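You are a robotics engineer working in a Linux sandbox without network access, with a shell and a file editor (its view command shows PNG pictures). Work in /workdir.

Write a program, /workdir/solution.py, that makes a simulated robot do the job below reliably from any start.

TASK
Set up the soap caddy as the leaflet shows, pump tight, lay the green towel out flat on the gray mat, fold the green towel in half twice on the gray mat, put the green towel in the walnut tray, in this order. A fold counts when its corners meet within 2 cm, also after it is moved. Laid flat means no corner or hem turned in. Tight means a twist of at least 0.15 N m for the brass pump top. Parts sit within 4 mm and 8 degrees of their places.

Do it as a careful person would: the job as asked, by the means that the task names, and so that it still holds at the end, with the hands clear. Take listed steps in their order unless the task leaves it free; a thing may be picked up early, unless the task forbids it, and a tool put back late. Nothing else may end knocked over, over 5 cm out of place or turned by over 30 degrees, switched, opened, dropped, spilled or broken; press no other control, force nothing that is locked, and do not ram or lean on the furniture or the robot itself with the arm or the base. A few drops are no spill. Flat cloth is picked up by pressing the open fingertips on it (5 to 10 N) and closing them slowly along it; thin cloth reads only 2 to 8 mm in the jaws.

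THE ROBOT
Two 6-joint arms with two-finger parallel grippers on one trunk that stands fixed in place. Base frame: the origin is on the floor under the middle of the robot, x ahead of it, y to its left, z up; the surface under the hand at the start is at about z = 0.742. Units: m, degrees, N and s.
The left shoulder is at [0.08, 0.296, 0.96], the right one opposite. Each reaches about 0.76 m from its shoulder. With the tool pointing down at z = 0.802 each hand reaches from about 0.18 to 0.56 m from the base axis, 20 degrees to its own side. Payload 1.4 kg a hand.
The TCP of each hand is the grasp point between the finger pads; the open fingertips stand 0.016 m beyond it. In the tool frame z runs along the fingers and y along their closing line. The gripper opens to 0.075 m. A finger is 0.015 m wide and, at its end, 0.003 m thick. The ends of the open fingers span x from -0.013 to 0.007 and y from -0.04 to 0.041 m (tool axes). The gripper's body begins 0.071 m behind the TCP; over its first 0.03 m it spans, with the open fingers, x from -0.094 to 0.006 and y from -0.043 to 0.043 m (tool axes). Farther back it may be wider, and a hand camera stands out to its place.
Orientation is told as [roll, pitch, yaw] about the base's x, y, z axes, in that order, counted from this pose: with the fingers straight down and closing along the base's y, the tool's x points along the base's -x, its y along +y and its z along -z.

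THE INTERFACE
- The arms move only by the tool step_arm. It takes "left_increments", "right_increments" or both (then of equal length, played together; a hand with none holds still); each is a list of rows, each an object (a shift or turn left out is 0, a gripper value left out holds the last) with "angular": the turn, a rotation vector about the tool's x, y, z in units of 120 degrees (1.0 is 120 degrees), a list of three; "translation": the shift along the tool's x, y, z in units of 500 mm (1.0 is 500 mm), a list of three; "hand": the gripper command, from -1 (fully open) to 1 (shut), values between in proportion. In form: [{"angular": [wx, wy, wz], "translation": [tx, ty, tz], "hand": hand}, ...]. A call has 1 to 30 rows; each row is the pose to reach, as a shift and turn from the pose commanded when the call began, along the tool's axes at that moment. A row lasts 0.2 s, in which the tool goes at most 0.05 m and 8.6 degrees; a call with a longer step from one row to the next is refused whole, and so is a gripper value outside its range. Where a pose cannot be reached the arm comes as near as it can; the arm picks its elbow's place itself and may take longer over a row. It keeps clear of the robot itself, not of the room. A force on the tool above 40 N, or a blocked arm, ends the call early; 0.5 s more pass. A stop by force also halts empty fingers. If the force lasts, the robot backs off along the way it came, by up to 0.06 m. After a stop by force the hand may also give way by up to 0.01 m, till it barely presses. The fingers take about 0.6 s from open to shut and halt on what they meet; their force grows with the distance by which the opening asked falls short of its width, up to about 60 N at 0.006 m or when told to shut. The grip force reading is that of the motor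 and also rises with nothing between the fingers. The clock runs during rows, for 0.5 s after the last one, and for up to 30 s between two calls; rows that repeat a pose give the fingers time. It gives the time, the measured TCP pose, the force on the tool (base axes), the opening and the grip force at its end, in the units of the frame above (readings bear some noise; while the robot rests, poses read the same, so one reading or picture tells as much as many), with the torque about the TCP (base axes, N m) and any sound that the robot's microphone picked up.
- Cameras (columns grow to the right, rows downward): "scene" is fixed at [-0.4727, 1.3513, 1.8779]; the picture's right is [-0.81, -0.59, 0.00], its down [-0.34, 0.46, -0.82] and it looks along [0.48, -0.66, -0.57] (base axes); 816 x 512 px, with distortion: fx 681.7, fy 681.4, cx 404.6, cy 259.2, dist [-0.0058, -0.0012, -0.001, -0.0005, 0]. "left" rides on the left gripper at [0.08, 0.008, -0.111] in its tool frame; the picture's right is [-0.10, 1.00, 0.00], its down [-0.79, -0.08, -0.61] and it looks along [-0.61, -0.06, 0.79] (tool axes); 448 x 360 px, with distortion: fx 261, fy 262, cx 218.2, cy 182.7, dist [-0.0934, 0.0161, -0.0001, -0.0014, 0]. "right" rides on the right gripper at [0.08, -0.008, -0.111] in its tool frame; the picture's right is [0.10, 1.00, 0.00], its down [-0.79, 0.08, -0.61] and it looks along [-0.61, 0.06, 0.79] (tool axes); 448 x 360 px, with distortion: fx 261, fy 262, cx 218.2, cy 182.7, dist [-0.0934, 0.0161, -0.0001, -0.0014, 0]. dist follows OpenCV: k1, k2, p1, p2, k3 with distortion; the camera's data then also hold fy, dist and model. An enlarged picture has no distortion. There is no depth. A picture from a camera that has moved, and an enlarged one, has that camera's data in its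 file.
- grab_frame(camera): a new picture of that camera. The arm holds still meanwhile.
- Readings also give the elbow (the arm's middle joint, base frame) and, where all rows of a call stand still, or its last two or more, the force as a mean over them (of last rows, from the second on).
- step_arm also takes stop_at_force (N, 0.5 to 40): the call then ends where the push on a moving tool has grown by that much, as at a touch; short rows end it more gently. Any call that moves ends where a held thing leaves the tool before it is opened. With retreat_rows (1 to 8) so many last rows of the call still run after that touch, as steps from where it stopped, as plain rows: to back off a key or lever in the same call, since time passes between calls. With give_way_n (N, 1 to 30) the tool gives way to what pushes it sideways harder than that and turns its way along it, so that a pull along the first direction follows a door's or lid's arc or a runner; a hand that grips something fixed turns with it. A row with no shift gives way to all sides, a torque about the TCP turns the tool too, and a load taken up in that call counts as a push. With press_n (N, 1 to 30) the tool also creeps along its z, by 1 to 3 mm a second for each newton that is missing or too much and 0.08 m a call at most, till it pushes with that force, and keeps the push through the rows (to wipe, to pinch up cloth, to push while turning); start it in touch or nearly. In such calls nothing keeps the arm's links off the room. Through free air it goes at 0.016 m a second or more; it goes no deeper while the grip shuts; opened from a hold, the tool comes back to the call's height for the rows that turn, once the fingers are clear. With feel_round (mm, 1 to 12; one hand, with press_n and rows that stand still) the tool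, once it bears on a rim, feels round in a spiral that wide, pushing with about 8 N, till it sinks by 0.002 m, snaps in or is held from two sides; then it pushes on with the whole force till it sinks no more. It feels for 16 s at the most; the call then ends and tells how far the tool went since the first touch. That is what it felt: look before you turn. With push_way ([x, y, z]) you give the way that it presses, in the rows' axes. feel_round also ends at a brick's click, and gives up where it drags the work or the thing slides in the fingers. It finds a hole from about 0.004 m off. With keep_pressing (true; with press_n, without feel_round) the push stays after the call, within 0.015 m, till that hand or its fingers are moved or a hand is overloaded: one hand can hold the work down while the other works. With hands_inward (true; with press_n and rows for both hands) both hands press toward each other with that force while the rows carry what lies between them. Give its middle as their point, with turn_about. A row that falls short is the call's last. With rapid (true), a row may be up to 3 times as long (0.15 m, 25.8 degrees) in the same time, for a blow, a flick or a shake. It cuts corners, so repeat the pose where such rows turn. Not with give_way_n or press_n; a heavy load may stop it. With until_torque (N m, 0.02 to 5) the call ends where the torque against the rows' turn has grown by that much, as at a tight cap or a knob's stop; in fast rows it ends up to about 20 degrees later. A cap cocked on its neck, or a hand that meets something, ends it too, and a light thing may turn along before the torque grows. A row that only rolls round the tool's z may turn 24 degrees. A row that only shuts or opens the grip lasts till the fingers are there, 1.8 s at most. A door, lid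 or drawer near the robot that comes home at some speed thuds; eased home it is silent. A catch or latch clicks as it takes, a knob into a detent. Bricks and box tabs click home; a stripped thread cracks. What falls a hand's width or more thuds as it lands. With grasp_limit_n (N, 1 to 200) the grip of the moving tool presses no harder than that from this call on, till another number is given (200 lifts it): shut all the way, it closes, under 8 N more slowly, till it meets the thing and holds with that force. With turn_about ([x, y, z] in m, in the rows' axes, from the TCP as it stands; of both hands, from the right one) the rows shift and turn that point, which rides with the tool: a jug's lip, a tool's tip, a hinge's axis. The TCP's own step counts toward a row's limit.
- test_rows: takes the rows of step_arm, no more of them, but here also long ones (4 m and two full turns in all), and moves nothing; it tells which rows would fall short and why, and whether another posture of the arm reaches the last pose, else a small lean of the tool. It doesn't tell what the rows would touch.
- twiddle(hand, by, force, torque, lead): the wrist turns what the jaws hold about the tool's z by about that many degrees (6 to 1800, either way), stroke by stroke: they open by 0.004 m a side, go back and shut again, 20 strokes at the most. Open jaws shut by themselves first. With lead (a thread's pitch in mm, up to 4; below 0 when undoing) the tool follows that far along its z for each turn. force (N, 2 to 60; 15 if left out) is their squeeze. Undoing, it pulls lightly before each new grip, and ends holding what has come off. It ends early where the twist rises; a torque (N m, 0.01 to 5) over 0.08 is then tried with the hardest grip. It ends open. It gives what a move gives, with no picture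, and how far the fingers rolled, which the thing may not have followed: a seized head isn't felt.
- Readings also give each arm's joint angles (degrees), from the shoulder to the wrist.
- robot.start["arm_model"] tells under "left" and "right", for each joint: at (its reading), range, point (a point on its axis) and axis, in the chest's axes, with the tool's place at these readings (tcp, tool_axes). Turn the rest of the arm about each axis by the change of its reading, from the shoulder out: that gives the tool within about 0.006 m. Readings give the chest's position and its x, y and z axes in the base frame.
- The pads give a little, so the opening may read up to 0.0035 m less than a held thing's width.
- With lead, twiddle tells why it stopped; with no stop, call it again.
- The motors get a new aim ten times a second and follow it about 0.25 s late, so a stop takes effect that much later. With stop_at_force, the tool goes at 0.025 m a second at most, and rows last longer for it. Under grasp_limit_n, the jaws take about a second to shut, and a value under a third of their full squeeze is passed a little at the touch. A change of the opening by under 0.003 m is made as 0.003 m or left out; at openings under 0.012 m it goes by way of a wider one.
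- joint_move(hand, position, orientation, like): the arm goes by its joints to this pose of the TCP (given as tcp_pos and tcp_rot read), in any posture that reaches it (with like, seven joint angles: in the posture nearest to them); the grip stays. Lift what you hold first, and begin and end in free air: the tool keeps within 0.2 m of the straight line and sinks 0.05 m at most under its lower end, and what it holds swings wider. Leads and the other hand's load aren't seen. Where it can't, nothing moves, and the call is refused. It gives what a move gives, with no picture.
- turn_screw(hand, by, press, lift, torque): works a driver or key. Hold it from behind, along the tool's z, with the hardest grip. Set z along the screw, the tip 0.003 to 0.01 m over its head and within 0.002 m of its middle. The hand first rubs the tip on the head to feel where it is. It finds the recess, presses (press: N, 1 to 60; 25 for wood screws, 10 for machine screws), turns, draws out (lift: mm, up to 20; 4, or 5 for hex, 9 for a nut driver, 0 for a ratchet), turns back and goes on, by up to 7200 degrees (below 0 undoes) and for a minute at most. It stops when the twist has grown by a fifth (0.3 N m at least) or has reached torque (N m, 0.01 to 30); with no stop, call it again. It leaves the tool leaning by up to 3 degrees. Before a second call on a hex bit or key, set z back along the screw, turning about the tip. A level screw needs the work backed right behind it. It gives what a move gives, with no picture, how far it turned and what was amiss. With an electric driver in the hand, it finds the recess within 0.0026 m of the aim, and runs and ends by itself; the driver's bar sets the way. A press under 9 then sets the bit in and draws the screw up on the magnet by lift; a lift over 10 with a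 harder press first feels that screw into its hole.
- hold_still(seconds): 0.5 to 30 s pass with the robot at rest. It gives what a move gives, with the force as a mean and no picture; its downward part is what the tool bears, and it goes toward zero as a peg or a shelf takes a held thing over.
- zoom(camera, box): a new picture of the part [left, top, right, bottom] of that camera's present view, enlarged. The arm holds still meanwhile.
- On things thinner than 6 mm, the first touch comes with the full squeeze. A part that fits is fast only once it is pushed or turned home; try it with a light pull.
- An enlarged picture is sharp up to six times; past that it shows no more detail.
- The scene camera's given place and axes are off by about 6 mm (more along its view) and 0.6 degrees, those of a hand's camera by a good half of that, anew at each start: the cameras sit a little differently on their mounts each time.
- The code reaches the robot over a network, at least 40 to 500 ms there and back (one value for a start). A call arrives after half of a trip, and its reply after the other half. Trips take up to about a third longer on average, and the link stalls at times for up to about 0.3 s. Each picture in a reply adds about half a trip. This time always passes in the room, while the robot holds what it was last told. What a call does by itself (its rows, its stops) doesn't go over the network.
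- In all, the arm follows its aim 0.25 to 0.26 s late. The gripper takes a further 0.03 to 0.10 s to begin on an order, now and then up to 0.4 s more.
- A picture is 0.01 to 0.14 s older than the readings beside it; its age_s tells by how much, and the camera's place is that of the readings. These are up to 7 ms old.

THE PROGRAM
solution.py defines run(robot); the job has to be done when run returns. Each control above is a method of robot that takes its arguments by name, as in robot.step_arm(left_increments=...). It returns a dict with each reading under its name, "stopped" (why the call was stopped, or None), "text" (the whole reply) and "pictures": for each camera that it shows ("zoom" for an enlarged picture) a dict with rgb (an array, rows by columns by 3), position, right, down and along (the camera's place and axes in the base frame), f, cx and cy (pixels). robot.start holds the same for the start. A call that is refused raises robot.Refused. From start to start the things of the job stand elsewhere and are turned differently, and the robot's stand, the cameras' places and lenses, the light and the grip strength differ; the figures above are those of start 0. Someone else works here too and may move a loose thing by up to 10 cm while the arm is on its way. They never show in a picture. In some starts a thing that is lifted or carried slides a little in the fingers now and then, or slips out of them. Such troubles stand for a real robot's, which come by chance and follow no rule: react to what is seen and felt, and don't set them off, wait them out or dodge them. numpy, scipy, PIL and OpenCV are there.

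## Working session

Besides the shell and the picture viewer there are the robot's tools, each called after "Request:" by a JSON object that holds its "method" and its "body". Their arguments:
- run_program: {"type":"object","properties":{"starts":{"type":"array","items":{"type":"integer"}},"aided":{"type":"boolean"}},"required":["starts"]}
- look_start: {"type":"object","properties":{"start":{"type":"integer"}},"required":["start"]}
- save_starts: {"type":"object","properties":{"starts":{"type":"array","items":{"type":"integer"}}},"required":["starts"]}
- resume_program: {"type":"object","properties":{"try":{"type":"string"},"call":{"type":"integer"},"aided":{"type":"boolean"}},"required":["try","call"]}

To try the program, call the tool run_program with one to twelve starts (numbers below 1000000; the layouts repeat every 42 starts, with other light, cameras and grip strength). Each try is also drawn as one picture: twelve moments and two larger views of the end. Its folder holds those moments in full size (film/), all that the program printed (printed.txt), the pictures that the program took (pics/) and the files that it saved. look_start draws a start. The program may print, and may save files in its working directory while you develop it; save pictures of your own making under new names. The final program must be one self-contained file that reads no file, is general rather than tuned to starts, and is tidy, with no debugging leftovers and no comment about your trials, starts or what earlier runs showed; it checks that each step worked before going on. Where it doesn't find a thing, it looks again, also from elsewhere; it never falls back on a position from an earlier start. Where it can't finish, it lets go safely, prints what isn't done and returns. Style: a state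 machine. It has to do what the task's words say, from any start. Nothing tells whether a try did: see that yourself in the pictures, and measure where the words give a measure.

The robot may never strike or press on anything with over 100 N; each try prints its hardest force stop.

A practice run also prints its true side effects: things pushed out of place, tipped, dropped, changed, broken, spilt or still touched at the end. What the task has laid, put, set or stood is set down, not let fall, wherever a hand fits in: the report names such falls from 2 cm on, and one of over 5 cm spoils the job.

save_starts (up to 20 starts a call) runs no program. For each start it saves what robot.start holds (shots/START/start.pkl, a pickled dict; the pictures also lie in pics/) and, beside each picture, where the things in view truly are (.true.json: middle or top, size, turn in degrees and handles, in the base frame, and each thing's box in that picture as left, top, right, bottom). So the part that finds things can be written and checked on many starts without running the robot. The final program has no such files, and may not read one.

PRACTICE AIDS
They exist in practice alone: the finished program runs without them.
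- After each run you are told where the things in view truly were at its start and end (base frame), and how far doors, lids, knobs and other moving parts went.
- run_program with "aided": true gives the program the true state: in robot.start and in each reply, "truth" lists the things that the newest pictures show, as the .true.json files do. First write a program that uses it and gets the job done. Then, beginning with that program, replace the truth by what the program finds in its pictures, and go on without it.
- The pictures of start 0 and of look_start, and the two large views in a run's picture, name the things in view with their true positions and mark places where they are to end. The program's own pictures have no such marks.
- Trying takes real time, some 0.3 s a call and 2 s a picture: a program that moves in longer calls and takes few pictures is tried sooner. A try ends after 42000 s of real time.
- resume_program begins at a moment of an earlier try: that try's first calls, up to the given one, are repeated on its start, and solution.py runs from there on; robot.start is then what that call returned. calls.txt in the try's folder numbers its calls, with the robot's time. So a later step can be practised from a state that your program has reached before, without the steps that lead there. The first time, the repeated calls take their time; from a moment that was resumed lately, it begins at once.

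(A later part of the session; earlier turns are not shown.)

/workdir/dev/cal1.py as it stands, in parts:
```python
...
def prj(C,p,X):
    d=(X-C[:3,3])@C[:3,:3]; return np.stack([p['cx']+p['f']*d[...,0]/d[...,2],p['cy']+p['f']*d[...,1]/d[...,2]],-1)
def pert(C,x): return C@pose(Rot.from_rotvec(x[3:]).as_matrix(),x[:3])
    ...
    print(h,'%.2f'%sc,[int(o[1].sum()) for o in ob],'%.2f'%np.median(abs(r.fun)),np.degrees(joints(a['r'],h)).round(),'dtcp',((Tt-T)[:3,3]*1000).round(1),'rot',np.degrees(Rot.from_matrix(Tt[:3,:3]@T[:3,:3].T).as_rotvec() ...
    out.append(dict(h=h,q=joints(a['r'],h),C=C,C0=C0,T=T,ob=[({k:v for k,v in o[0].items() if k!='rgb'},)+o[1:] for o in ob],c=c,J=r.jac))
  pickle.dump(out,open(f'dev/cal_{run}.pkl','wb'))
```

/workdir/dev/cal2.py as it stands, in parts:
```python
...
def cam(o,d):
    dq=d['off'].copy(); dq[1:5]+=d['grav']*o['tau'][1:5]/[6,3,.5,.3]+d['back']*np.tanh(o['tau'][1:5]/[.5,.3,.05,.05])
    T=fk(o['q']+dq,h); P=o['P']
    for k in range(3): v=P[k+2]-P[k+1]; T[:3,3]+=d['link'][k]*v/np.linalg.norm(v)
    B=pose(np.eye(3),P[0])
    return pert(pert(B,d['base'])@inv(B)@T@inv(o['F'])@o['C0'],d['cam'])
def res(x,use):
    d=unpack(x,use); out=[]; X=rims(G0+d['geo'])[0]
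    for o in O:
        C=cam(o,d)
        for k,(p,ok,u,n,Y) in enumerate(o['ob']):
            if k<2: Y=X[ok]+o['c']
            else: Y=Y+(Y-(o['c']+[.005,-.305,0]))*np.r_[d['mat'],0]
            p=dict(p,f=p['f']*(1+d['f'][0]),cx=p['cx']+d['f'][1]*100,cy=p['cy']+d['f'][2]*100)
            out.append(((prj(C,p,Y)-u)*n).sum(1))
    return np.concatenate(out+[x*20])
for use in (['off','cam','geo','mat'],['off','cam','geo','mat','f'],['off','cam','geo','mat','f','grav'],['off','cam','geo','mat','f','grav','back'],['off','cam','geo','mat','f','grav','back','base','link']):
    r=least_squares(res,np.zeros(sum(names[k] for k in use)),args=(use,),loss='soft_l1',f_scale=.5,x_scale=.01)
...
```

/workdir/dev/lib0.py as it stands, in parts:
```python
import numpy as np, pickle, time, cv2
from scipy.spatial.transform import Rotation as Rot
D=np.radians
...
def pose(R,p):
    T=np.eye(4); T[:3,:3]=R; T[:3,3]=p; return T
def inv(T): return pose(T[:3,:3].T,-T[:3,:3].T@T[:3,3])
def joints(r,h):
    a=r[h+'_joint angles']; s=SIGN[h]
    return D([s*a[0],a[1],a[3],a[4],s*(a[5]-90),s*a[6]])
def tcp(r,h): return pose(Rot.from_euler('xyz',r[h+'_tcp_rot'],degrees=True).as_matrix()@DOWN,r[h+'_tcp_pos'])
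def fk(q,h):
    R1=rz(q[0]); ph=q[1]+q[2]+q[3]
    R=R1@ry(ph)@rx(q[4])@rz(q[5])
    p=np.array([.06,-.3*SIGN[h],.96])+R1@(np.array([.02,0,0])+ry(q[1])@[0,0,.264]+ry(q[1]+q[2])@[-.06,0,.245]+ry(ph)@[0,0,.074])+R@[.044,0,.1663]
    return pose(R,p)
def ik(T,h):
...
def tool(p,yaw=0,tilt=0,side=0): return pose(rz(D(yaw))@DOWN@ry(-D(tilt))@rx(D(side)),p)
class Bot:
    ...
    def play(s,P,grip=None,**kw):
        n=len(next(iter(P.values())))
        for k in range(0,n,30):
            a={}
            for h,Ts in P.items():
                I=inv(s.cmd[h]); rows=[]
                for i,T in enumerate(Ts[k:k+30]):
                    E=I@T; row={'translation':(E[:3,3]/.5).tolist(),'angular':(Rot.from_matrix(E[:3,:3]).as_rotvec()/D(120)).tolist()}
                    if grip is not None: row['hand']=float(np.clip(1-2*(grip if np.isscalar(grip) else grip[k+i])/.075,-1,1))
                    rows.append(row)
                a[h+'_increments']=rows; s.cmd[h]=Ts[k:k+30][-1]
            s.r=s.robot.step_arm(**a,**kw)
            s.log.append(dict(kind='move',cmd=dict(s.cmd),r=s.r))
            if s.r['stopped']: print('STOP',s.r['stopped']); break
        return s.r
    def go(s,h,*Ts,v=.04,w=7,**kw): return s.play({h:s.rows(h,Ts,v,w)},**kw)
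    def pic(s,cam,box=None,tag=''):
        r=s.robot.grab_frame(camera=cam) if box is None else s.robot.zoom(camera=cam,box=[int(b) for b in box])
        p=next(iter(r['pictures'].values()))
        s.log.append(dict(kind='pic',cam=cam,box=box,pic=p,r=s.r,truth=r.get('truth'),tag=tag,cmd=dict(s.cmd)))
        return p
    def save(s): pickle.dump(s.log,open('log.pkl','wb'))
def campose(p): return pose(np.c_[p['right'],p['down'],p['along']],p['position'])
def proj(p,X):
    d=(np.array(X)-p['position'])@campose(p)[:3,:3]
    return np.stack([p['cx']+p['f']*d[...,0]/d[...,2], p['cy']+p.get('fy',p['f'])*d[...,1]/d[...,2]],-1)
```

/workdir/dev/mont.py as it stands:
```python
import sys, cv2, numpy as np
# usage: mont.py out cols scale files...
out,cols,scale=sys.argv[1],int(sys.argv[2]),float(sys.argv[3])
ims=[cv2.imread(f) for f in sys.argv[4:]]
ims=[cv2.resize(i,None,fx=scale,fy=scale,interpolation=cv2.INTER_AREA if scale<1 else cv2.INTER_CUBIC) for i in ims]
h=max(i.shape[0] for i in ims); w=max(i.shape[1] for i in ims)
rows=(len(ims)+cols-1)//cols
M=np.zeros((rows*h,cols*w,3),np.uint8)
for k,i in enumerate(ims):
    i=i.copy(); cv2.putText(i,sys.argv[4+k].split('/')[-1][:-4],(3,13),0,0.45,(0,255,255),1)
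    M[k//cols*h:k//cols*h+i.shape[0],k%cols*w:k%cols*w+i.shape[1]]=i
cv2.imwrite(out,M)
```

```bash
cd /workdir; python3 - <<'E'
s=open('dev/cal1.py').read()
s=s.replace("p['cx']+p['f']*d[...,0]/d[...,2],p['cy']+p['f']*d[...,1]/d[...,2]","p['cx']-.5+p['f']*d[...,0]/d[...,2],p['cy']-.5+p['f']*d[...,1]/d[...,2]")
s=s.replace("out.append(dict(h=h,","i=[k for k,e in enumerate(L) if e is a][0]; qs=[joints(e['r'],h) for e in L[:i] if e['kind']=='move']; qs=[q for q in qs if abs(q-qs[-1]).max()>.02]\n    out.append(dict(dirn=np.tanh((joints(a['r'],h)-qs[-1])/.02) if qs else np.zeros(6),h=h,")
open('dev/cal1.py','w').write(s)
s=open('dev/cal2.py').read()
s=s.replace("mat=2)","mat=4,dirn=6)").replace("Y=Y+(Y-(o['c']+[.005,-.305,0]))*np.r_[d['mat'],0]","Y=Y+(np.array([[1,0,0],[0,1,0],[-1,0,0],[0,-1,0]])*d['mat'][:,None])[np.arange(100)[ok]//25]")
s=s.replace("dq=d['off'].copy();","dq=d['off']+d['dirn']*o['dirn'];")
s=s.replace("out+[x*20]","out+[x*50,d['geo'][[7,8]]*1e5]")
i=s.index("for use in"); j=s.index("\n",i)
s=s[:i]+"B=['off','cam','geo','mat']\nfor use in (B,B+['grav'],B+['grav','dirn'],B+['grav','dirn','back'],B+['grav','dirn','back','f','base','link']):"+s[j:]
open('dev/cal2.py','w').write(s)
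E
python3 dev/cal1.py 006_start0 >/dev/null; python3 dev/cal2.py 006_start0 left
```

```text
['off', 'cam', 'geo', 'mat'] med 0.6499566931217231 p90 1.733585808608268
    off [-13.31   1.83  15.29   5.33 -17.78  41.76]
    cam [ -1.43  -2.25  -5.8  -18.65   9.   -11.72]
    geo [ 25.04  34.06  50.54  50.85  24.68 -37.59  42.61 -40.56   0.    57.23  77.33]
    mat [-9.75 -0.71 10.24  9.61]
['off', 'cam', 'geo', 'mat', 'grav'] med 0.5169101739908784 p90 1.4658820501600418
    off [-12.55   8.15  24.85   6.46 -17.58   1.35]
    cam [  4.81  -2.85  -3.52 -11.36 -19.57  18.97]
    geo [ 32.76  34.22  50.94  50.98  32.42 -37.61  42.84 -33.13   0.01  57.27  77.62]
    mat [ 0.92 -1.11  2.92  7.47]
    grav [ -8.07 -15.51   6.43 -11.55]
['off', 'cam', 'geo', 'mat', 'grav', 'dirn'] med 0.37828986809323883 p90 1.1066721019913905
    off [ -11.81   12.6    11.05    4.13  -17.85 -247.96]
    cam [  36.52    0.9    -0.38  -10.92 -173.39  215.39]
    geo [ 33.76  34.19  50.83  50.88  33.43 -37.46  42.73 -31.95   0.01  57.14  77.3 ]
    mat [ 1.58 -0.82  1.36  5.86]
    grav [ -8.    -8.87   3.89 -13.  ]
    dirn [-3.33 -1.05  0.68  0.4  -1.68 -1.71]
['off', 'cam', 'geo', 'mat', 'grav', 'dirn', 'back'] med 0.3471372148900285 p90 0.9736371520607082
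    off [ -12.31    5.25    7.8     5.95  -18.04 -243.44]
    cam [  35.7     0.49   -0.31  -11.27 -169.59  211.76]
    geo [ 32.27  34.18  50.86  50.89  31.93 -37.46  42.73 -33.48   0.01  57.19  77.3 ]
    mat [-0.16 -0.81  2.98  5.47]
    grav [ -4.11  -8.9    3.54 -11.75]
    dirn [-3.27 -0.91  0.43  0.42 -1.64 -1.5 ]
    back [-2.42  7.8   1.74  1.17]
['off', 'cam', 'geo', 'mat', 'grav', 'dirn', 'back', 'f', 'base', 'link'] med 0.3000877515916113 p90 0.8172600405325146
    off [ -4.62  23.82   6.     5.94 -18.17 -79.84]
    cam [ 14.38   1.44   1.05  -9.79 -70.33  89.86]
    geo [ 32.05  32.92  48.78  48.88  31.93 -35.84  40.98 -31.    -0.    55.    74.23]
    mat [ -4.94   3.27  -5.2  -15.41]
    grav [7.42 1.14 6.31 7.37]
    dirn [-2.92 -1.15 -0.28 -0.01 -1.39 -1.12]
    back [-23.16   6.     2.04   0.87]
    f [ 0.45  0.85 -2.18]
    base [ 13.36  -2.34  -5.3   -0.98 -21.87   1.94]
    link [-9.46 -8.03 -2.53]
```

```bash
cd /workdir; python3 - <<'E'
s=open('dev/lib0.py').read()
s=s.replace("            if s.r['stopped']: print('STOP',s.r['stopped']); break\n","""            x=[l for l in s.r['text'].split('\\n') if not re.match('left_|right_|chest|clock|.* joints allow',l)]
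            if x: print('NOTE',x)
            if s.r['stopped'] or 'out of reach' in s.r['text'] or 'press_n' in kw:
                for h in P: s.cmd[h]=tcp(s.r,h)
                break
""").replace("import numpy as np, pickle","import re, numpy as np, pickle")
s=s.replace("    def save(s):","""    def say(s,h,tag=''):
        r=s.r; print(tag,'t=%.1f'%r['clock'],r[h+'_tcp_pos'],r[h+'_tcp_rot'],'lag',np.round((tcp(r,h)-s.cmd[h])[:3,3]*1e3,1),'F',r[h+'_contact_force'],'M',r[h+'_wrist_torque'],'w',r[h+'_grip_width'],r[h+'_gripper_force'])
    def zoomat(s,X,size,tag=''):
        p=s.robot.start['pictures']['scene']; u,v=proj(p,X); k=size/2*p['f']/np.linalg.norm(np.array(X)-p['position'])
        return s.pic('scene',[max(0,u-k*1.6),max(0,v-k),min(816,u+k*1.6),min(512,v+k)],tag)
    def truth(s,name):
        for e in s.log[::-1]:
            for t in e.get('truth') or []:
                if t['name']==name: return t
        for t in s.robot.start['truth']:
            if t['name']==name: return t
    def save(s):""")
open('dev/lib0.py','w').write(s)
E
cat dev/lib0.py > solution.py; cat >> solution.py <<'E'
def run(robot):
    b=Bot(robot); t0=time.time()
    t=b.truth('green towel'); c=np.array(t['centre']); m=np.array(b.truth('gray mat')['top'])
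    h='right'
    b.go('left',tool([.3,.42,1.0],-60,30))
    b.go(h,tool([c[0]-.05,c[1],.93],0,10)); b.pic(h); b.pic(h,[90,0,350,208])
    b.go(h,tool([c[0],c[1],.83],0,15)); b.say(h); b.pic(h)
    b.go(h,tool([c[0],c[1],.755],0,15),v=.005,stop_at_force=8); b.say(h)
    b.go(h,b.cmd[h],grip=0); b.say(h); b.pic(h); print(time.time()-t0)
    b.go(h,tool([c[0]-.05,c[1],1.1],0,15),v=.03); b.say(h); b.zoomat([c[0]-.05,c[1],.95],.5); print(b.truth('green towel'))
    b.go(h,tool([m[0],m[1],1.12],45,25),v=.03); b.say(h); b.zoomat([m[0],m[1],.95],.5); print(b.truth('green towel')); print(time.time()-t0)
    b.go('left',tool([.36,m[1]+.28,1.0],-80,60)); b.say('left'); b.pic('left'); b.pic('right'); print(b.truth('green towel'))
    b.zoomat([m[0],m[1],.95],.5); print(b.truth('green towel'))
    b.go(h,tool([m[0],m[1]+.1,1.02],45,25),tool([m[0],m[1]-.15,.78],45,10),v=.02); b.say(h)
    b.go(h,b.cmd[h],grip=.075)
    b.go(h,tool([m[0],m[1]-.15,.95],80,10)); b.pic(h); b.zoomat(m,.45); print(b.truth('green towel')); print(time.time()-t0)
    b.save()
E
```

```text
(no output)
```

Request:
{"method": "run_program", "body": {"starts": [12], "aided": true}}

```text
start 12: the program ran to its end; ended at 32 s after 22 calls; force stops 0; side effects: none; picture: runs/007_start12/film.png
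truly, at the start (base frame, m): square soap bottle middle [0.434, 0.527, 0.785], turned -43.0 degrees; votive candle middle [0.262, 0.546, 0.765], turned 106.0 degrees; soap dish middle [0.311, 0.437, 0.749], turned 2.0 degrees; guest soap middle [0.282, 0.282, 0.751], turned 7.0 degrees; brass pump top middle [0.537, 0.399, 0.755], turned -71.0 degrees; green towel middle [0.565, -0.361, 0.759], its own corners [[0.542, -0.27, 0.743], [0.512, -0.379, 0.743], [0.535, -0.451, 0.761], [0.604, -0.257, 0.743]], 33% lying open; gray mat top [0.405, 0.005, 0.742], turned -90.0 degrees; walnut tray top [0.321, -0.353, 0.746], turned -96.0 degrees; pump stand middle [0.449, 0.433, 0.76], turned -90.0 degrees; marble soap caddy middle [0.4, 0.31, 0.751], turned -90.0 degrees; walnut tray middle [0.321, -0.353, 0.751], turned -96.0 degrees
truly, at the end (base frame, m): square soap bottle middle [0.434, 0.527, 0.785], turned -43.0 degrees; votive candle middle [0.262, 0.546, 0.765], turned 106.0 degrees; soap dish middle [0.311, 0.437, 0.749], turned 2.0 degrees; guest soap middle [0.282, 0.282, 0.751], turned 7.0 degrees; brass pump top middle [0.537, 0.399, 0.755], turned -71.0 degrees; green towel middle [0.405, 0.049, 0.758], its own corners [[0.266, 0.094, 0.746], [0.413, 0.045, 0.745], [0.444, 0.099, 0.745], [0.41, 0.162, 0.747]], 37% lying open; gray mat top [0.405, 0.005, 0.742], turned -90.0 degrees; walnut tray top [0.321, -0.353, 0.746], turned -96.0 degrees; marble soap caddy middle [0.4, 0.31, 0.751], turned -90.0 degrees; pump stand middle [0.449, 0.433, 0.76], turned -90.0 degrees; walnut tray middle [0.321, -0.353, 0.751], turned -96.0 degrees; soap caddy leaflet middle [0.687, 0.124, 0.873], turned -92.0 degrees
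 9 (row 9: joint 4 at its end (1 is at the shoulder); short by 0.02 m and 0.0 degrees)']
 t=18.5 [0.5285, -0.3619, 0.9955] [-1.0, -15.4, 0.0] lag [0. 0. 0.] F [6.5, -1.5, 2.9] M [-0.14, 0.09, -0.03] w 0.0113 58.7
{'name': 'green towel', 'centre': [0.524, -0.354, 0.95], 'corners': [[0.596, -0.305, 0.957], [0.448, -0.305, 0.942], [0.471, -0.387, 0.926], [0.583, -0.387, 0.897]], 'top_z': 1.018, 'own_corners': [[0.488, -0.308, 0.902], [0.484, -0.368, 0.907], [0.57, -0.361, 0.806], [0.545, -0.299, 0.926]], 'lies_open': 0.16}
NOTE ['right hand out of reach, approached as far as the arm can: row 10 (row 10: joint 4 at its end (1 is at the shoulder); short by 0.01 m and 1.0 degrees)']
 t=21.7 [0.4422, -0.1151, 1.0822] [1.3, -22.2, 28.5] lag [0. 0. 0.] F [-9.3, -5.4, -9.9] M [0.01, -0.13, -0.25] w 0.0111 56.4
{'name': 'green towel', 'centre': [0.436, -0.11, 1.037], 'corners': [[0.472, -0.036, 1.051], [0.339, -0.108, 1.028], [0.388, -0.16, 1.041], [0.513, -0.1, 1.033]], 'top_z': 1.108, 'own_corners': [[0.372, -0.084, 0.991], [0.407, -0.135, 0.984], [0.488, -0.09, 0.896], [0.424, -0.059, 1.017]], 'lies_open': 0.17}
60.963648080825806
 t=24.1 [0.3589, 0.2868, 1.0003] [0.5, -59.2, -80.2] lag [-1.1  1.8  0.3] F [-5.0, -2.8, -2.1] M [0.08, 0.0, 0.01] w 0.075 0.1
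{'name': 'green towel', 'centre': [0.436, -0.11, 1.037], 'corners': [[0.472, -0.035, 1.051], [0.34, -0.111, 1.028], [0.389, -0.161, 1.041], [0.513, -0.099, 1.033]], 'top_z': 1.108, 'own_corners': [[0.373, -0.086, 0.99], [0.407, -0.136, 0.984], [0.485, -0.087, 0.896], [0.425, -0.059, 1.017]], 'lies_open': 0.17}
{'name': 'green towel', 'centre': [0.436, -0.11, 1.037], 'corners': [[0.472, -0.035, 1.051], [0.34, -0.111, 1.028], [0.389, -0.161, 1.041], [0.513, -0.099, 1.033]], 'top_z': 1.108, 'own_corners': [[0.373, -0.086, 0.99], [0.407, -0.136, 0.984], [0.484, -0.084, 0.897], [0.425, -0.059, 1.017]], 'lies_open': 0.17}
NOTE ['right hand out of reach, approached as far as the arm can: row 9 (row 9: joint 4 at its end (1 is at the shoulder); short by 0.009 m and 1.0 degrees)']
 t=27.9 [0.4087, 0.0401, 1.0383] [0.4, -24.4, 40.5] lag [0. 0. 0.] F [-3.1, -3.6, -2.0] M [-0.01, 0.02, -0.27] w 0.0111 56.4
{'name': 'green towel', 'centre': [0.405, 0.049, 0.758], 'corners': [[0.453, 0.156, 0.745], [0.266, 0.094, 0.746], [0.334, -0.046, 0.748], [0.519, 0.048, 0.753]], 'top_z': 0.784, 'own_corners': [[0.266, 0.094, 0.746], [0.413, 0.045, 0.745], [0.444, 0.099, 0.745], [0.41, 0.162, 0.747]], 'lies_open': 0.37}
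92.37311553955078
```

```bash
cd /workdir; head -8 runs/007_start12/printed.txt | cut -c1-250; python3 dev/mont.py dev/a.png 3 0.66 $(ls runs/007_start12/pics/*.png | grep -v 000_ | tail -9)
```

```text
 t=8.2 [0.5649, -0.3647, 0.838] [-0.7, -15.4, -0.1] lag [-0.1 -3.7  8. ] F [0.1, 0.1, 1.6] M [-0.06, 0.08, 0.0] w 0.075 0.1
 t=12.3 [0.5698, -0.3648, 0.7684] [-0.7, -16.2, -0.1] lag [ 4.8 -3.8 13.4] F [-0.7, -1.1, 3.2] M [-0.05, 0.03, 0.01] w 0.075 0.0
 t=15.2 [0.5697, -0.3656, 0.7672] [-1.0, -16.1, -0.1] lag [ 4.7 -4.6 12.2] F [-3.2, 0.4, 3.1] M [-0.1, 0.05, -0.01] w 0.0115 58.7
28.059476613998413
NOTE ['right hand out of reach, approached as far as the arm can: row 9 (row 9: joint 4 at its end (1 is at the shoulder); short by 0.02 m and 0.0 degrees)']
 t=18.5 [0.5285, -0.3619, 0.9955] [-1.0, -15.4, 0.0] lag [0. 0. 0.] F [6.5, -1.5, 2.9] M [-0.14, 0.09, -0.03] w 0.0113 58.7
{'name': 'green towel', 'centre': [0.524, -0.354, 0.95], 'corners': [[0.596, -0.305, 0.957], [0.448, -0.305, 0.942], [0.471, -0.387, 0.926], [0.583, -0.387, 0.897]], 'top_z': 1.018, 'own_corners': [[0.488, -0.308, 0.902], [0.484, -0.368, 0.907], [0.5
NOTE ['right hand out of reach, approached as far as the arm can: row 10 (row 10: joint 4 at its end (1 is at the shoulder); short by 0.01 m and 1.0 degrees)']
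```

View /workdir/dev/a.png

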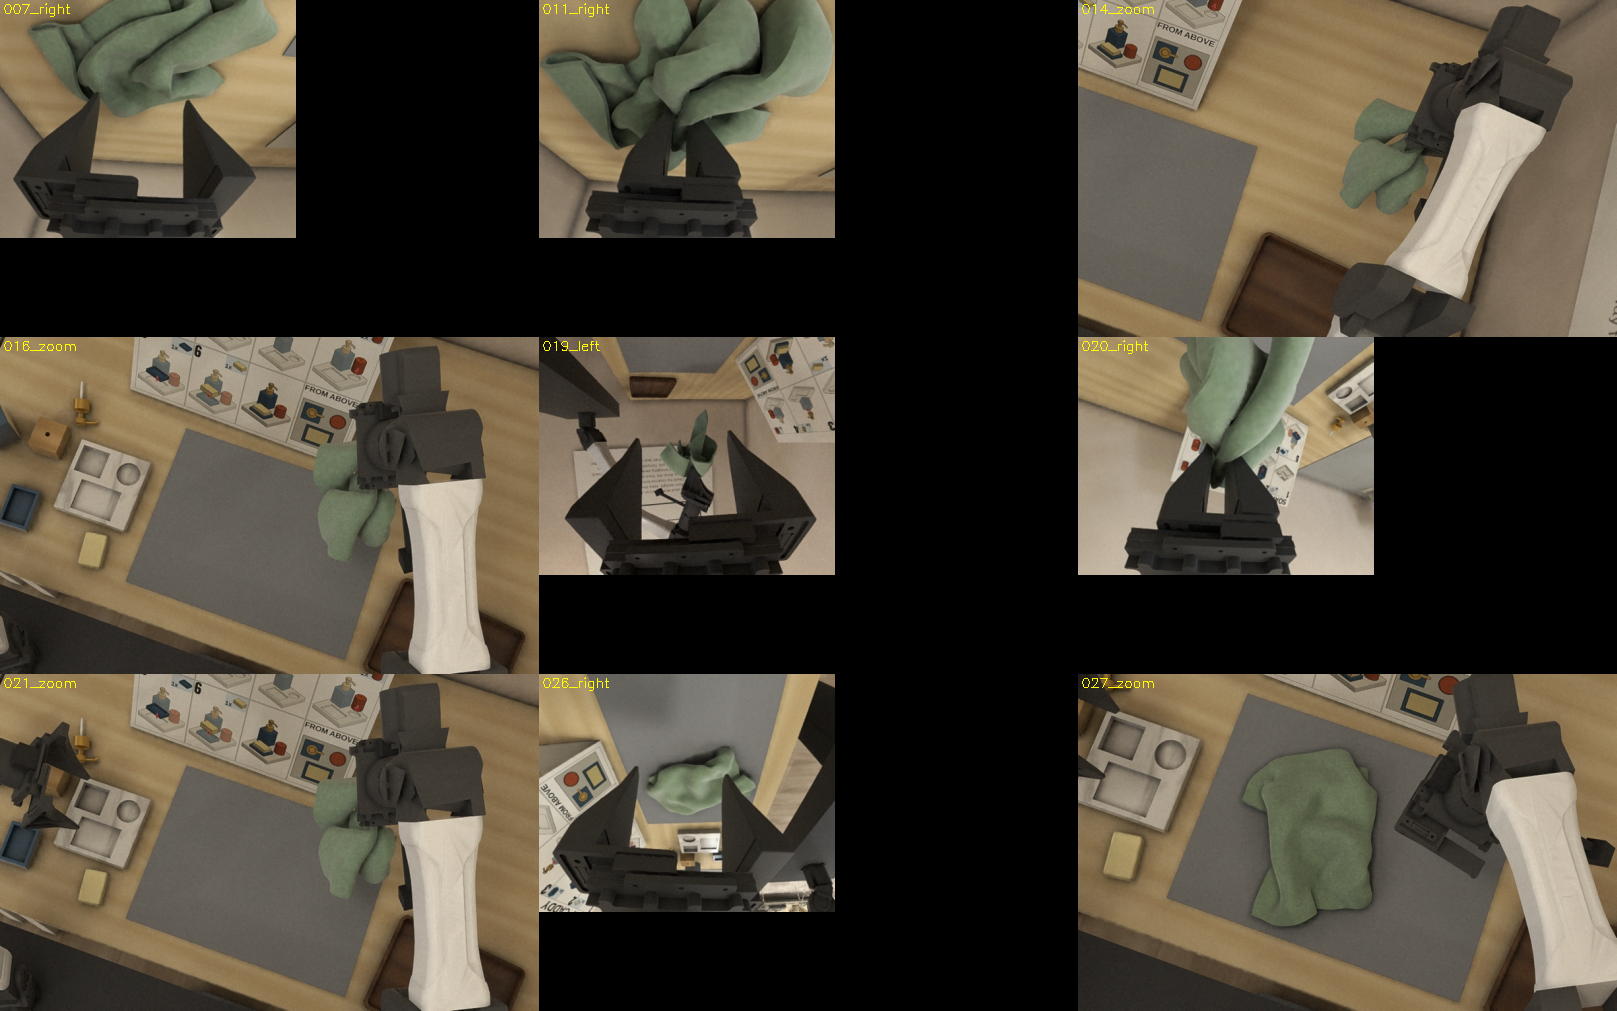

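```bash
cd /workdir; cat dev/lib0.py > solution.py; cat >> solution.py <<'E'
def jgo(b,h,T,extra=1,**kw):
    q0=ik2(b.cmd[h],h); q1=ik2(T,h); n=1
    while True:
        Ts=[fk(q0+(q1-q0)*i/n,h) for i in range(n+1)]
        if all(np.linalg.norm((A-B)[:3,3])<.04 and Rot.from_matrix(A[:3,:3].T@B[:3,:3]).magnitude()<D(7.5) for A,B in zip(Ts,Ts[1:])): break
        n+=1
    return b.play({h:Ts[1:]+[T]*extra},**kw)
def ik2(T,h): return ik(T,h)
def run(robot):
    b=Bot(robot); h='left'; t0=time.time()
    rng=np.random.default_rng(2)
    jgo(b,'right',tool([.3,-.3,.98]))
    # friction
    n=0
    while n<24:
        T=tool([rng.uniform(.27,.47),rng.uniform(.1,.62),rng.uniform(.9,1.0)],rng.uniform(-80,80),rng.uniform(-20,40))
        if ik(T,h) is None: continue
        jgo(b,h,T,extra=0); b.log[-1]['tag']='big'
        b.play({h:[b.cmd[h]]}); b.log[-1]['tag']='wait'
        q=ik(T,h)
        for k in range(2):
            qr=ik(tcp(b.r,h),h); qc=ik(b.cmd[h],h)
            if qr is None or qc is None: break
            if ik(fk(qc+q-qr,h),h) is None: break
            b.play({h:[fk(qc+q-qr,h)]}); b.log[-1]['tag']='fix'; b.log[-1]['goal']=T
        n+=1
    print(time.time()-t0)
    # gripper pictures
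    s=robot.start['pictures']['scene']['position']
    P=np.array([.36,.45,.95]); az=np.degrees(np.arctan2(*(P-s)[[1,0]]))
    for y in (az+90,az,az-90,az+180):
        T=tool(P,y)
        if ik(T,h) is not None:
            jgo(b,h,T); b.zoomat((T@[-.02,0,-.12,1])[:3],.34,'grip')
    m=b.truth('gray mat')['top']
    jgo(b,h,tool([m[0],m[1]+.12,.83],-80,-10))
    for w in (.075,.05,.03,.0,.075):
        b.go(h,b.cmd[h],grip=w); b.pic(h,[112,90,336,270],'fingers')
    b.pic(h,[0,0,448,360],'fingers')
    jgo(b,h,tool([m[0],m[1]+.12,.95],-80,-10))
    M=inv(tcp(robot.start,h))@campose(robot.start['pictures'][h])
    for name,cnt in (('marble soap caddy',12),('brass pump top',5),('square soap bottle',3),('votive candle',2),('soap dish',2),('guest soap',2)):
        c=np.array(b.truth(name)['centre']); n=0
        for it in range(20000):
            T=tool([0,0,0],rng.uniform(-130,170),rng.uniform(-35,45)); C=T@M
            ray=C[:3,:3]@[0,-.36,1]; ray/=np.linalg.norm(ray)
            T[:3,3]=c-ray*rng.uniform(.2,.36 if cnt>9 else .3)-C[:3,3]; C=T@M
            q=ik(T,h)
            if T[2,3]<.89 or C[2,3]<.9 or T[0,3]>.48 or (T@[-.1,0,-.2,1])[0]>.58 or C[0,3]<.2 or T[0,3]<.2 or (T@[-.1,0,-.1,1])[0]<.17 or q is None or q[2]>D(135): continue
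            jgo(b,h,T); b.pic(h,[0,0,448,360],name); b.pic(h,[105,0,330,180] if cnt>9 else [143,30,293,150],name)
            n+=1
            if n>=cnt: break
    print(time.time()-t0)
    b.save()
E
```

```text
(no output)
```

Request:
{"method": "run_program", "body": {"starts": [1,3], "aided": true}}

```text
start 1: the program ran to its end; ended at 261 s after 195 calls; force stops 0; side effects: none; picture: runs/008_start1/film.png
truly, at the start (base frame, m): square soap bottle middle [0.24, 0.562, 0.785], turned -21.0 degrees; votive candle middle [0.496, 0.535, 0.765], turned 24.0 degrees; soap dish middle [0.223, 0.466, 0.749], turned -1.0 degrees; guest soap middle [0.225, 0.319, 0.751], turned -9.0 degrees; brass pump top middle [0.388, 0.576, 0.755], turned 40.0 degrees; green towel middle [0.541, -0.3, 0.759], its own corners [[0.568, -0.215, 0.743], [0.485, -0.288, 0.743], [0.476, -0.343, 0.78], [0.636, -0.223, 0.743]], 33% lying open; gray mat top [0.355, 0.055, 0.742], turned -90.0 degrees; pump stand middle [0.399, 0.483, 0.76], turned -90.0 degrees; marble soap caddy middle [0.35, 0.36, 0.751], turned -90.0 degrees; walnut tray middle [0.27, -0.325, 0.751], turned -97.0 degrees
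truly, at the end (base frame, m): square soap bottle middle [0.24, 0.562, 0.785], turned -21.0 degrees; votive candle middle [0.496, 0.535, 0.765], turned 24.0 degrees; soap dish middle [0.223, 0.466, 0.749], turned -1.0 degrees; guest soap middle [0.225, 0.319, 0.751], turned -9.0 degrees; brass pump top middle [0.388, 0.576, 0.755], turned 40.0 degrees; green towel middle [0.541, -0.3, 0.759], its own corners [[0.568, -0.215, 0.743], [0.485, -0.288, 0.743], [0.476, -0.343, 0.78], [0.636, -0.223, 0.743]], 33% lying open; gray mat top [0.355, 0.055, 0.742], turned -90.0 degrees; walnut tray top [0.27, -0.325, 0.746], turned -97.0 degrees; marble soap caddy middle [0.35, 0.36, 0.751], turned -90.0 degrees; walnut tray middle [0.27, -0.325, 0.751], turned -97.0 degrees; pump stand middle [0.399, 0.483, 0.76], turned -90.0 degrees; soap caddy leaflet middle [0.659, 0.269, 0.873], turned -82.0 degrees
80.46254420280457
187.4254274368286

start 3: the program ran to its end; ended at 284 s after 193 calls; force stops 0; side effects: none; picture: runs/008_start3/film.png
truly, at the start (base frame, m): square soap bottle middle [0.317, 0.604, 0.785], turned -43.0 degrees; votive candle middle [0.236, 0.513, 0.765], turned -90.0 degrees; soap dish middle [0.413, 0.559, 0.749], turned -70.0 degrees; guest soap middle [0.205, 0.641, 0.751], turned 151.0 degrees; brass pump top middle [0.533, 0.527, 0.784], turned -17.0 degrees; green towel middle [0.538, -0.296, 0.76], its own corners [[0.531, -0.191, 0.743], [0.48, -0.298, 0.743], [0.46, -0.419, 0.774], [0.618, -0.216, 0.745]], 38% lying open; gray mat top [0.355, 0.105, 0.742], turned -90.0 degrees; walnut tray top [0.301, -0.278, 0.746], turned -105.0 degrees; marble soap caddy middle [0.35, 0.41, 0.751], turned -90.0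 degrees; walnut tray middle [0.301, -0.278, 0.751], turned -105.0 degrees; pump stand middle [0.524, 0.53, 0.76], turned -107.0 degrees
truly, at the end (base frame, m): square soap bottle middle [0.317, 0.604, 0.785], turned -43.0 degrees; votive candle middle [0.236, 0.513, 0.765], turned -90.0 degrees; soap dish middle [0.413, 0.559, 0.749], turned -70.0 degrees; guest soap middle [0.205, 0.641, 0.751], turned 151.0 degrees; brass pump top middle [0.533, 0.527, 0.784], turned -17.0 degrees; green towel middle [0.538, -0.296, 0.76], its own corners [[0.531, -0.191, 0.743], [0.48, -0.298, 0.743], [0.46, -0.419, 0.774], [0.618, -0.216, 0.745]], 38% lying open; gray mat top [0.355, 0.105, 0.742], turned -90.0 degrees; walnut tray top [0.301, -0.278, 0.746], turned -105.0 degrees; walnut tray middle [0.301, -0.278, 0.751], turned -105.0 degrees; marble soap caddy middle [0.35, 0.41, 0.751], turned -90.0 degrees; pump stand middle [0.524, 0.53, 0.76], turned -107.0 degrees
85.87591457366943
191.2125039100647
```

```bash
cd /workdir; cat > dev/fric.py <<'E'
import sys; sys.path.insert(0,'dev')
from lib0 import *
np.set_printoptions(precision=2,suppress=True,linewidth=170)
for run in ('008_start1','008_start3'):
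    L=pickle.load(open(f'runs/{run}/log.pkl','rb')); h='left'; prev=None; n=0; A=[]
    for e in L:
        if e['kind']!='move' or e.get('tag') not in('big','wait','fix'): continue
        q=ik(tcp(e['r'],h),h); c=ik(e['cmd'][h],h)
        if q is None: q=joints(e['r'],h)
        if prev is not None:
            if n<17 and run[-1]=='1': print(e['tag'].ljust(4),'dq',np.degrees(q-prev).round(1),'cmd-q',np.degrees(c-q),'err',((tcp(e['r'],h)-e.get('goal',e['cmd'][h]))[:3,3]*1e3).round(1))
            if e['tag']=='big': dq=q-prev
            if e['tag']=='wait': A.append((np.degrees(dq),np.degrees(c-q)))
        prev=q; n+=1
    A=np.array(A)
    for j in range(6): print(j,'+',A[A[:,0,j]>3,1,j].mean().round(2),A[A[:,0,j]>3,1,j].std().round(2),'-',A[A[:,0,j]<-3,1,j].mean().round(2),A[A[:,0,j]<-3,1,j].std().round(2))
    ims=[e['pic']['rgb'][:,:,::-1] for e in L if e.get('tag')=='grip']
    for i,m in enumerate(ims): cv2.imwrite(f'dev/g{run[-1]}{i}.png',m)
E
python3 dev/fric.py; python3 dev/mont.py dev/a.png 2 1 dev/g1?.png
```

```text
wait dq [-0.1 -0.   0.  -0.   0.1  0.1] cmd-q [-0.46 -0.15  0.28 -0.26  0.16 -0.09] err [0.6 2.6 0.6]Traceback (most recent call last):
  File "/workdir/dev/fric.py", line 13, in <module>
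    if e['tag']=='wait': A.append((np.degrees(dq),np.degrees(c-q)))
                                              ^^
NameError: name 'dq' is not defined. Did you mean: 'q'?
[ WARN:0@0.008] global loadsave.cpp:275 findDecoder imread_('dev/g1?.png'): can't open/read file: check file path/integrity
Traceback (most recent call last):
  File "/workdir/dev/mont.py", line 5, in <module>
    ims=[cv2.resize(i,None,fx=scale,fy=scale,interpolation=cv2.INTER_AREA if scale<1 else cv2.INTER_CUBIC) for i in ims]
         ~~~~~~~~~~^^^^^^^^^^^^^^^^^^^^^^^^^^^^^^^^^^^^^^^^^^^^^^^^^^^^^^^^^^^^^^^^^^^^^^^^^^^^^^^^^^^^^^^
cv2.error: OpenCV(4.12.0) /io/opencv/modules/imgproc/src/resize.cpp:4208: error: (-215:Assertion failed) !ssize.empty() in function 'resize'
```

View /workdir/dev/a.png

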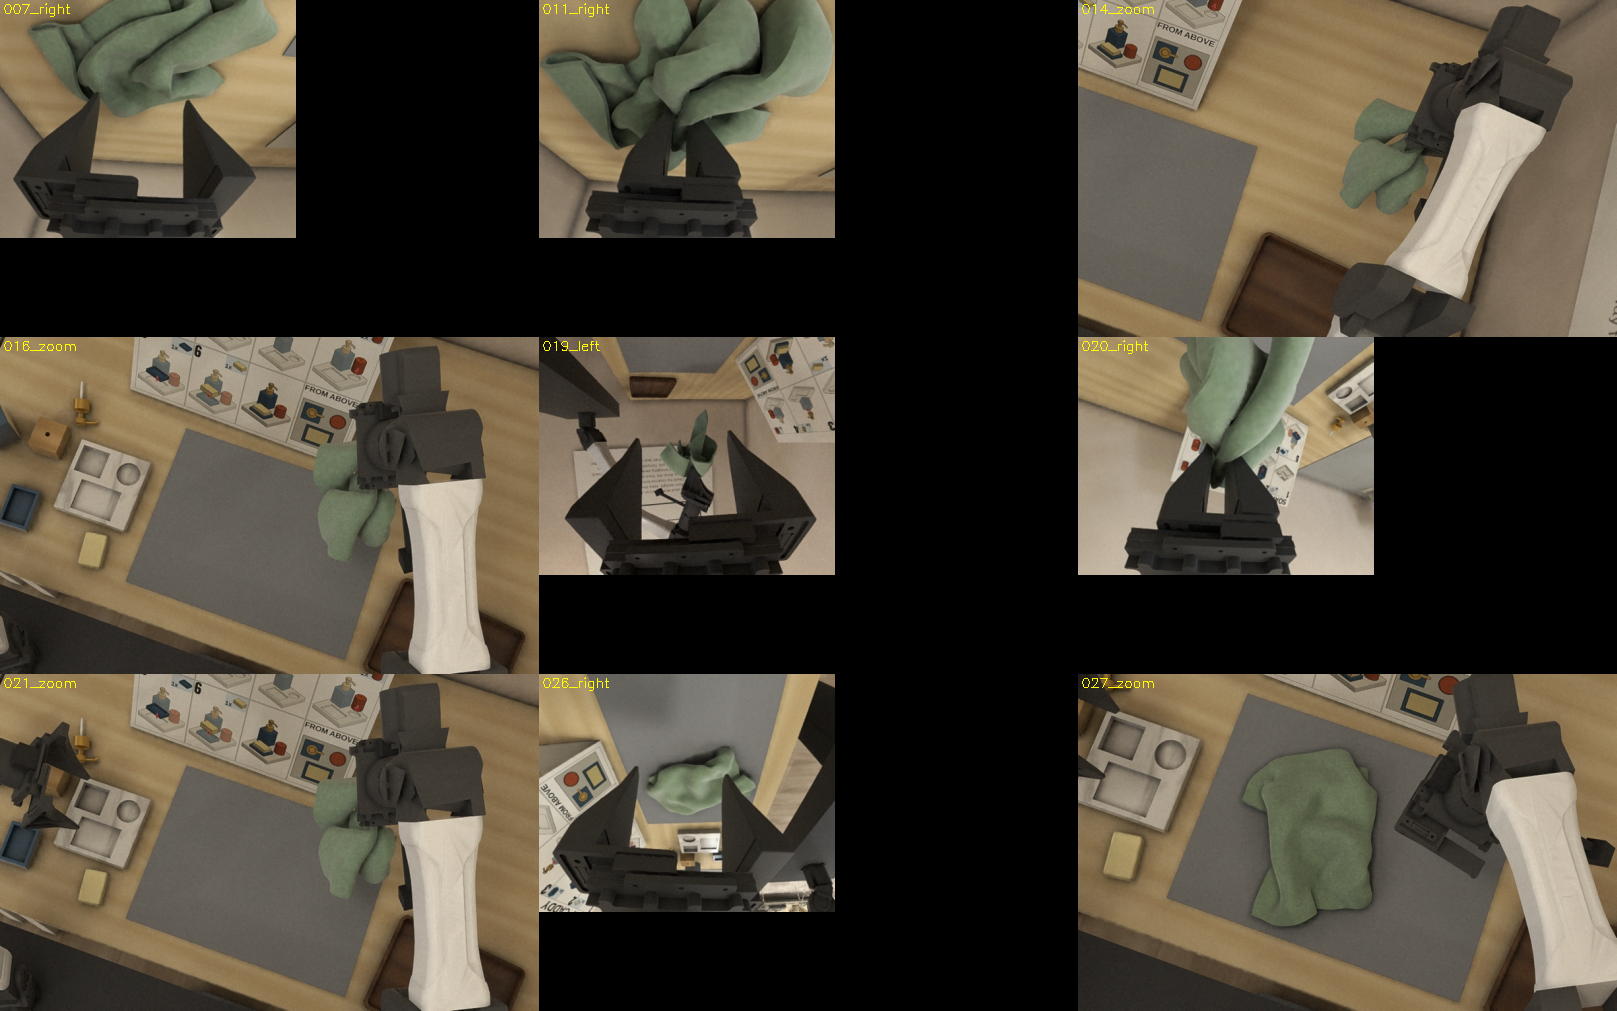

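```bash
cd /workdir; sed -i "s/prev=None; n=0; A=\[\]/prev=None; n=0; A=[]; dq=np.zeros(6)/" dev/fric.py; rm dev/a.png; python3 dev/fric.py && python3 dev/mont.py dev/a.png 2 1 dev/g1?.png
```

```text
wait dq [-0.1 -0.   0.  -0.   0.1  0.1] cmd-q [-0.46 -0.15  0.28 -0.26  0.16 -0.09] err [0.6 2.6 0.6]
fix  dq [-0.5 -0.   0.1 -0.2  0.  -0. ] cmd-q [-0.43 -0.27  0.43 -0.29  0.29 -0.17] err [0.7 0.2 0.2]
fix  dq [-0.1 -0.   0.   0.1  0.  -0. ] cmd-q [-0.34 -0.4   0.57 -0.37  0.38 -0.2 ] err [ 0.3 -0.2  0.1]
big  dq [ -5.6  19.1  -3.  -25.2  -5.9 -35.3] cmd-q [-0.51  0.63 -0.55 -0.29 -0.46 -0.31] err [-2.8  3.   1. ]
wait dq [ 0.  -0.1  0.1 -0.1  0.1  0.1] cmd-q [-0.51  0.7  -0.65 -0.18 -0.52 -0.4 ] err [-2.8  2.9  1. ]
fix  dq [-0.7  1.  -1.   0.1 -0.7 -0.5] cmd-q [-0.3   0.41 -0.3  -0.43 -0.31 -0.31] err [ 0.3 -0.9 -0.2]
fix  dq [ 0.1 -0.   0.  -0.5  0.1  0.1] cmd-q [-0.16  0.14  0.04 -0.2  -0.22 -0.33] err [ 2.3 -1.3  0.2]
big  dq [ -1.7   3.2 -13.5  24.8  -9.8 -63.4] cmd-q [-0.34  0.53 -0.5   0.31 -0.59 -0.65] err [-0.9  1.   1. ]
wait dq [-0. -0. -0.  0. -0. -0.] cmd-q [-0.32  0.55 -0.5   0.29 -0.59 -0.63] err [-1.   0.9  1.1]
fix  dq [-0.4  0.1  0.1 -0.  -0.8 -0.8] cmd-q [-0.24  0.95 -1.08  0.62 -0.41 -0.44] err [-1.1  0.3 -0.3]
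fix  dq [ 0.   0.5 -0.7  0.4  0.1  0.1] cmd-q [-0.18  0.88 -1.    0.56 -0.31 -0.37] err [ 0.  -0.1 -0.1]
big  dq [34.8 -6.5  0.1 11.6  3.9 17.8] cmd-q [ 0.14 -0.59 -0.47  0.44  0.36  0.05] err [ 0.1  0.3 -4.9]
wait dq [ 0.1 -0.  -0.   0.1  0.  -0. ] cmd-q [ 0.07 -0.56 -0.44  0.38  0.36  0.08] err [-0.1  0.6 -4.6]
fix  dq [-0.  -0.2 -0.5  0.4  0.3 -0. ] cmd-q [ 0.16 -0.89 -0.41  0.34  0.41  0.18] err [ 0.2 -0.4 -1.4]
fix  dq [ 0.  -0.4 -0.1  0.1  0.3  0.1] cmd-q [ 0.21 -0.87 -0.26  0.17  0.19  0.13] err [ 0.1 -0.9  0.9]
big  dq [ 28.   -1.    4.6 -23.3  -3.6  16.8] cmd-q [ 0.36  0.4   0.59 -0.51 -0.23  0.24] err [ 2.5 -1.9  5. ]
0 + 0.22 0.13 - -0.37 0.12
1 + 0.76 0.23 - -0.63 0.27
2 + 0.61 0.25 - -0.78 0.37
3 + 0.33 0.2 - -0.36 0.2
4 + 0.31 0.17 - -0.44 0.19
5 + 0.24 0.14 - -0.37 0.19
0 + 0.18 0.07 - -0.32 0.12
1 + 0.74 0.24 - -0.65 0.15
2 + 0.65 0.19 - -0.59 0.27
3 + 0.21 0.16 - -0.42 0.19
4 + 0.39 0.11 - -0.47 0.15
5 + 0.29 0.13 - -0.38 0.08
```

View /workdir/dev/a.png

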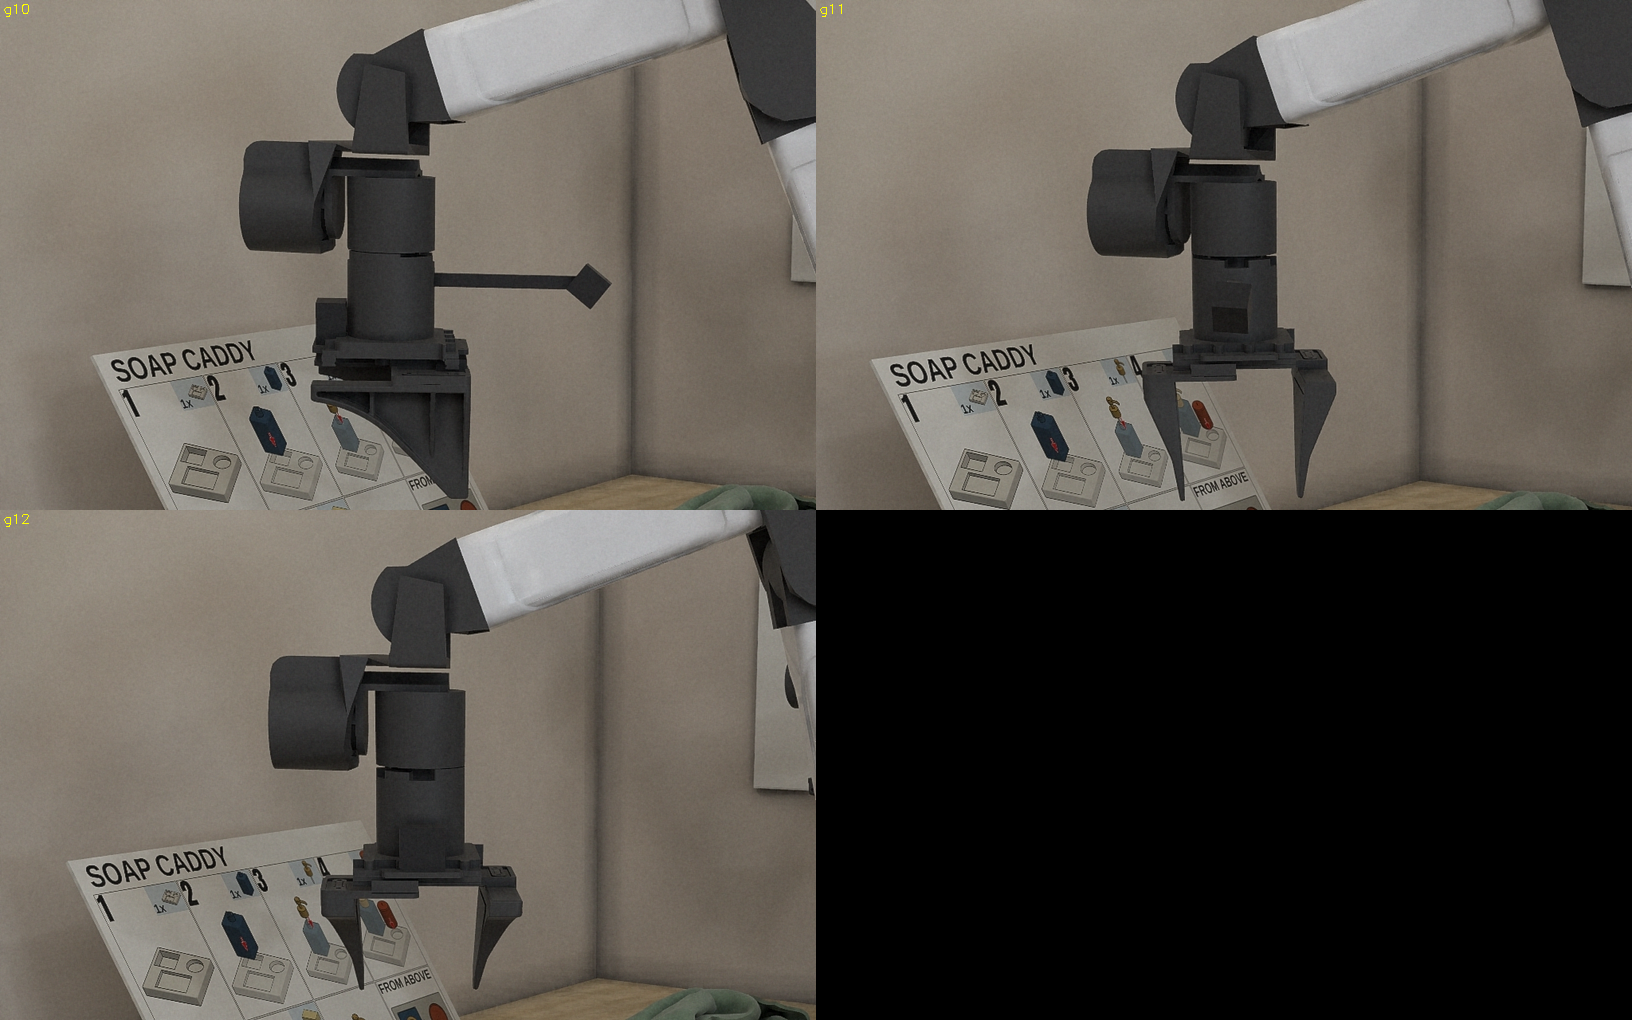

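```bash
cd /workdir
python3 - <<'E'
import pickle,cv2,os
os.system('rm -f dev/g*.png')
k=0
for run in ('008_start1','008_start3'):
    L=pickle.load(open(f'runs/{run}/log.pkl','rb'))
    P=[e for e in L if e['kind']=='pic' and e['box'][0]>0]
    S=[e for e in P if e['tag']=='brass pump top'][:5 if run[-1]=='1' else 3]
    if run[-1]=='1': S+=[e for e in P if e['tag']=='fingers'][:4:2]+[e for e in P if e['tag']=='square soap bottle'][:2]
    for e in S: cv2.imwrite(f'dev/g{k:02d}.png',e['pic']['rgb'][:,:,::-1]); k+=1
E
python3 dev/mont.py dev/a.png 4 .85 dev/g??.png
```

```text
(no output)
```

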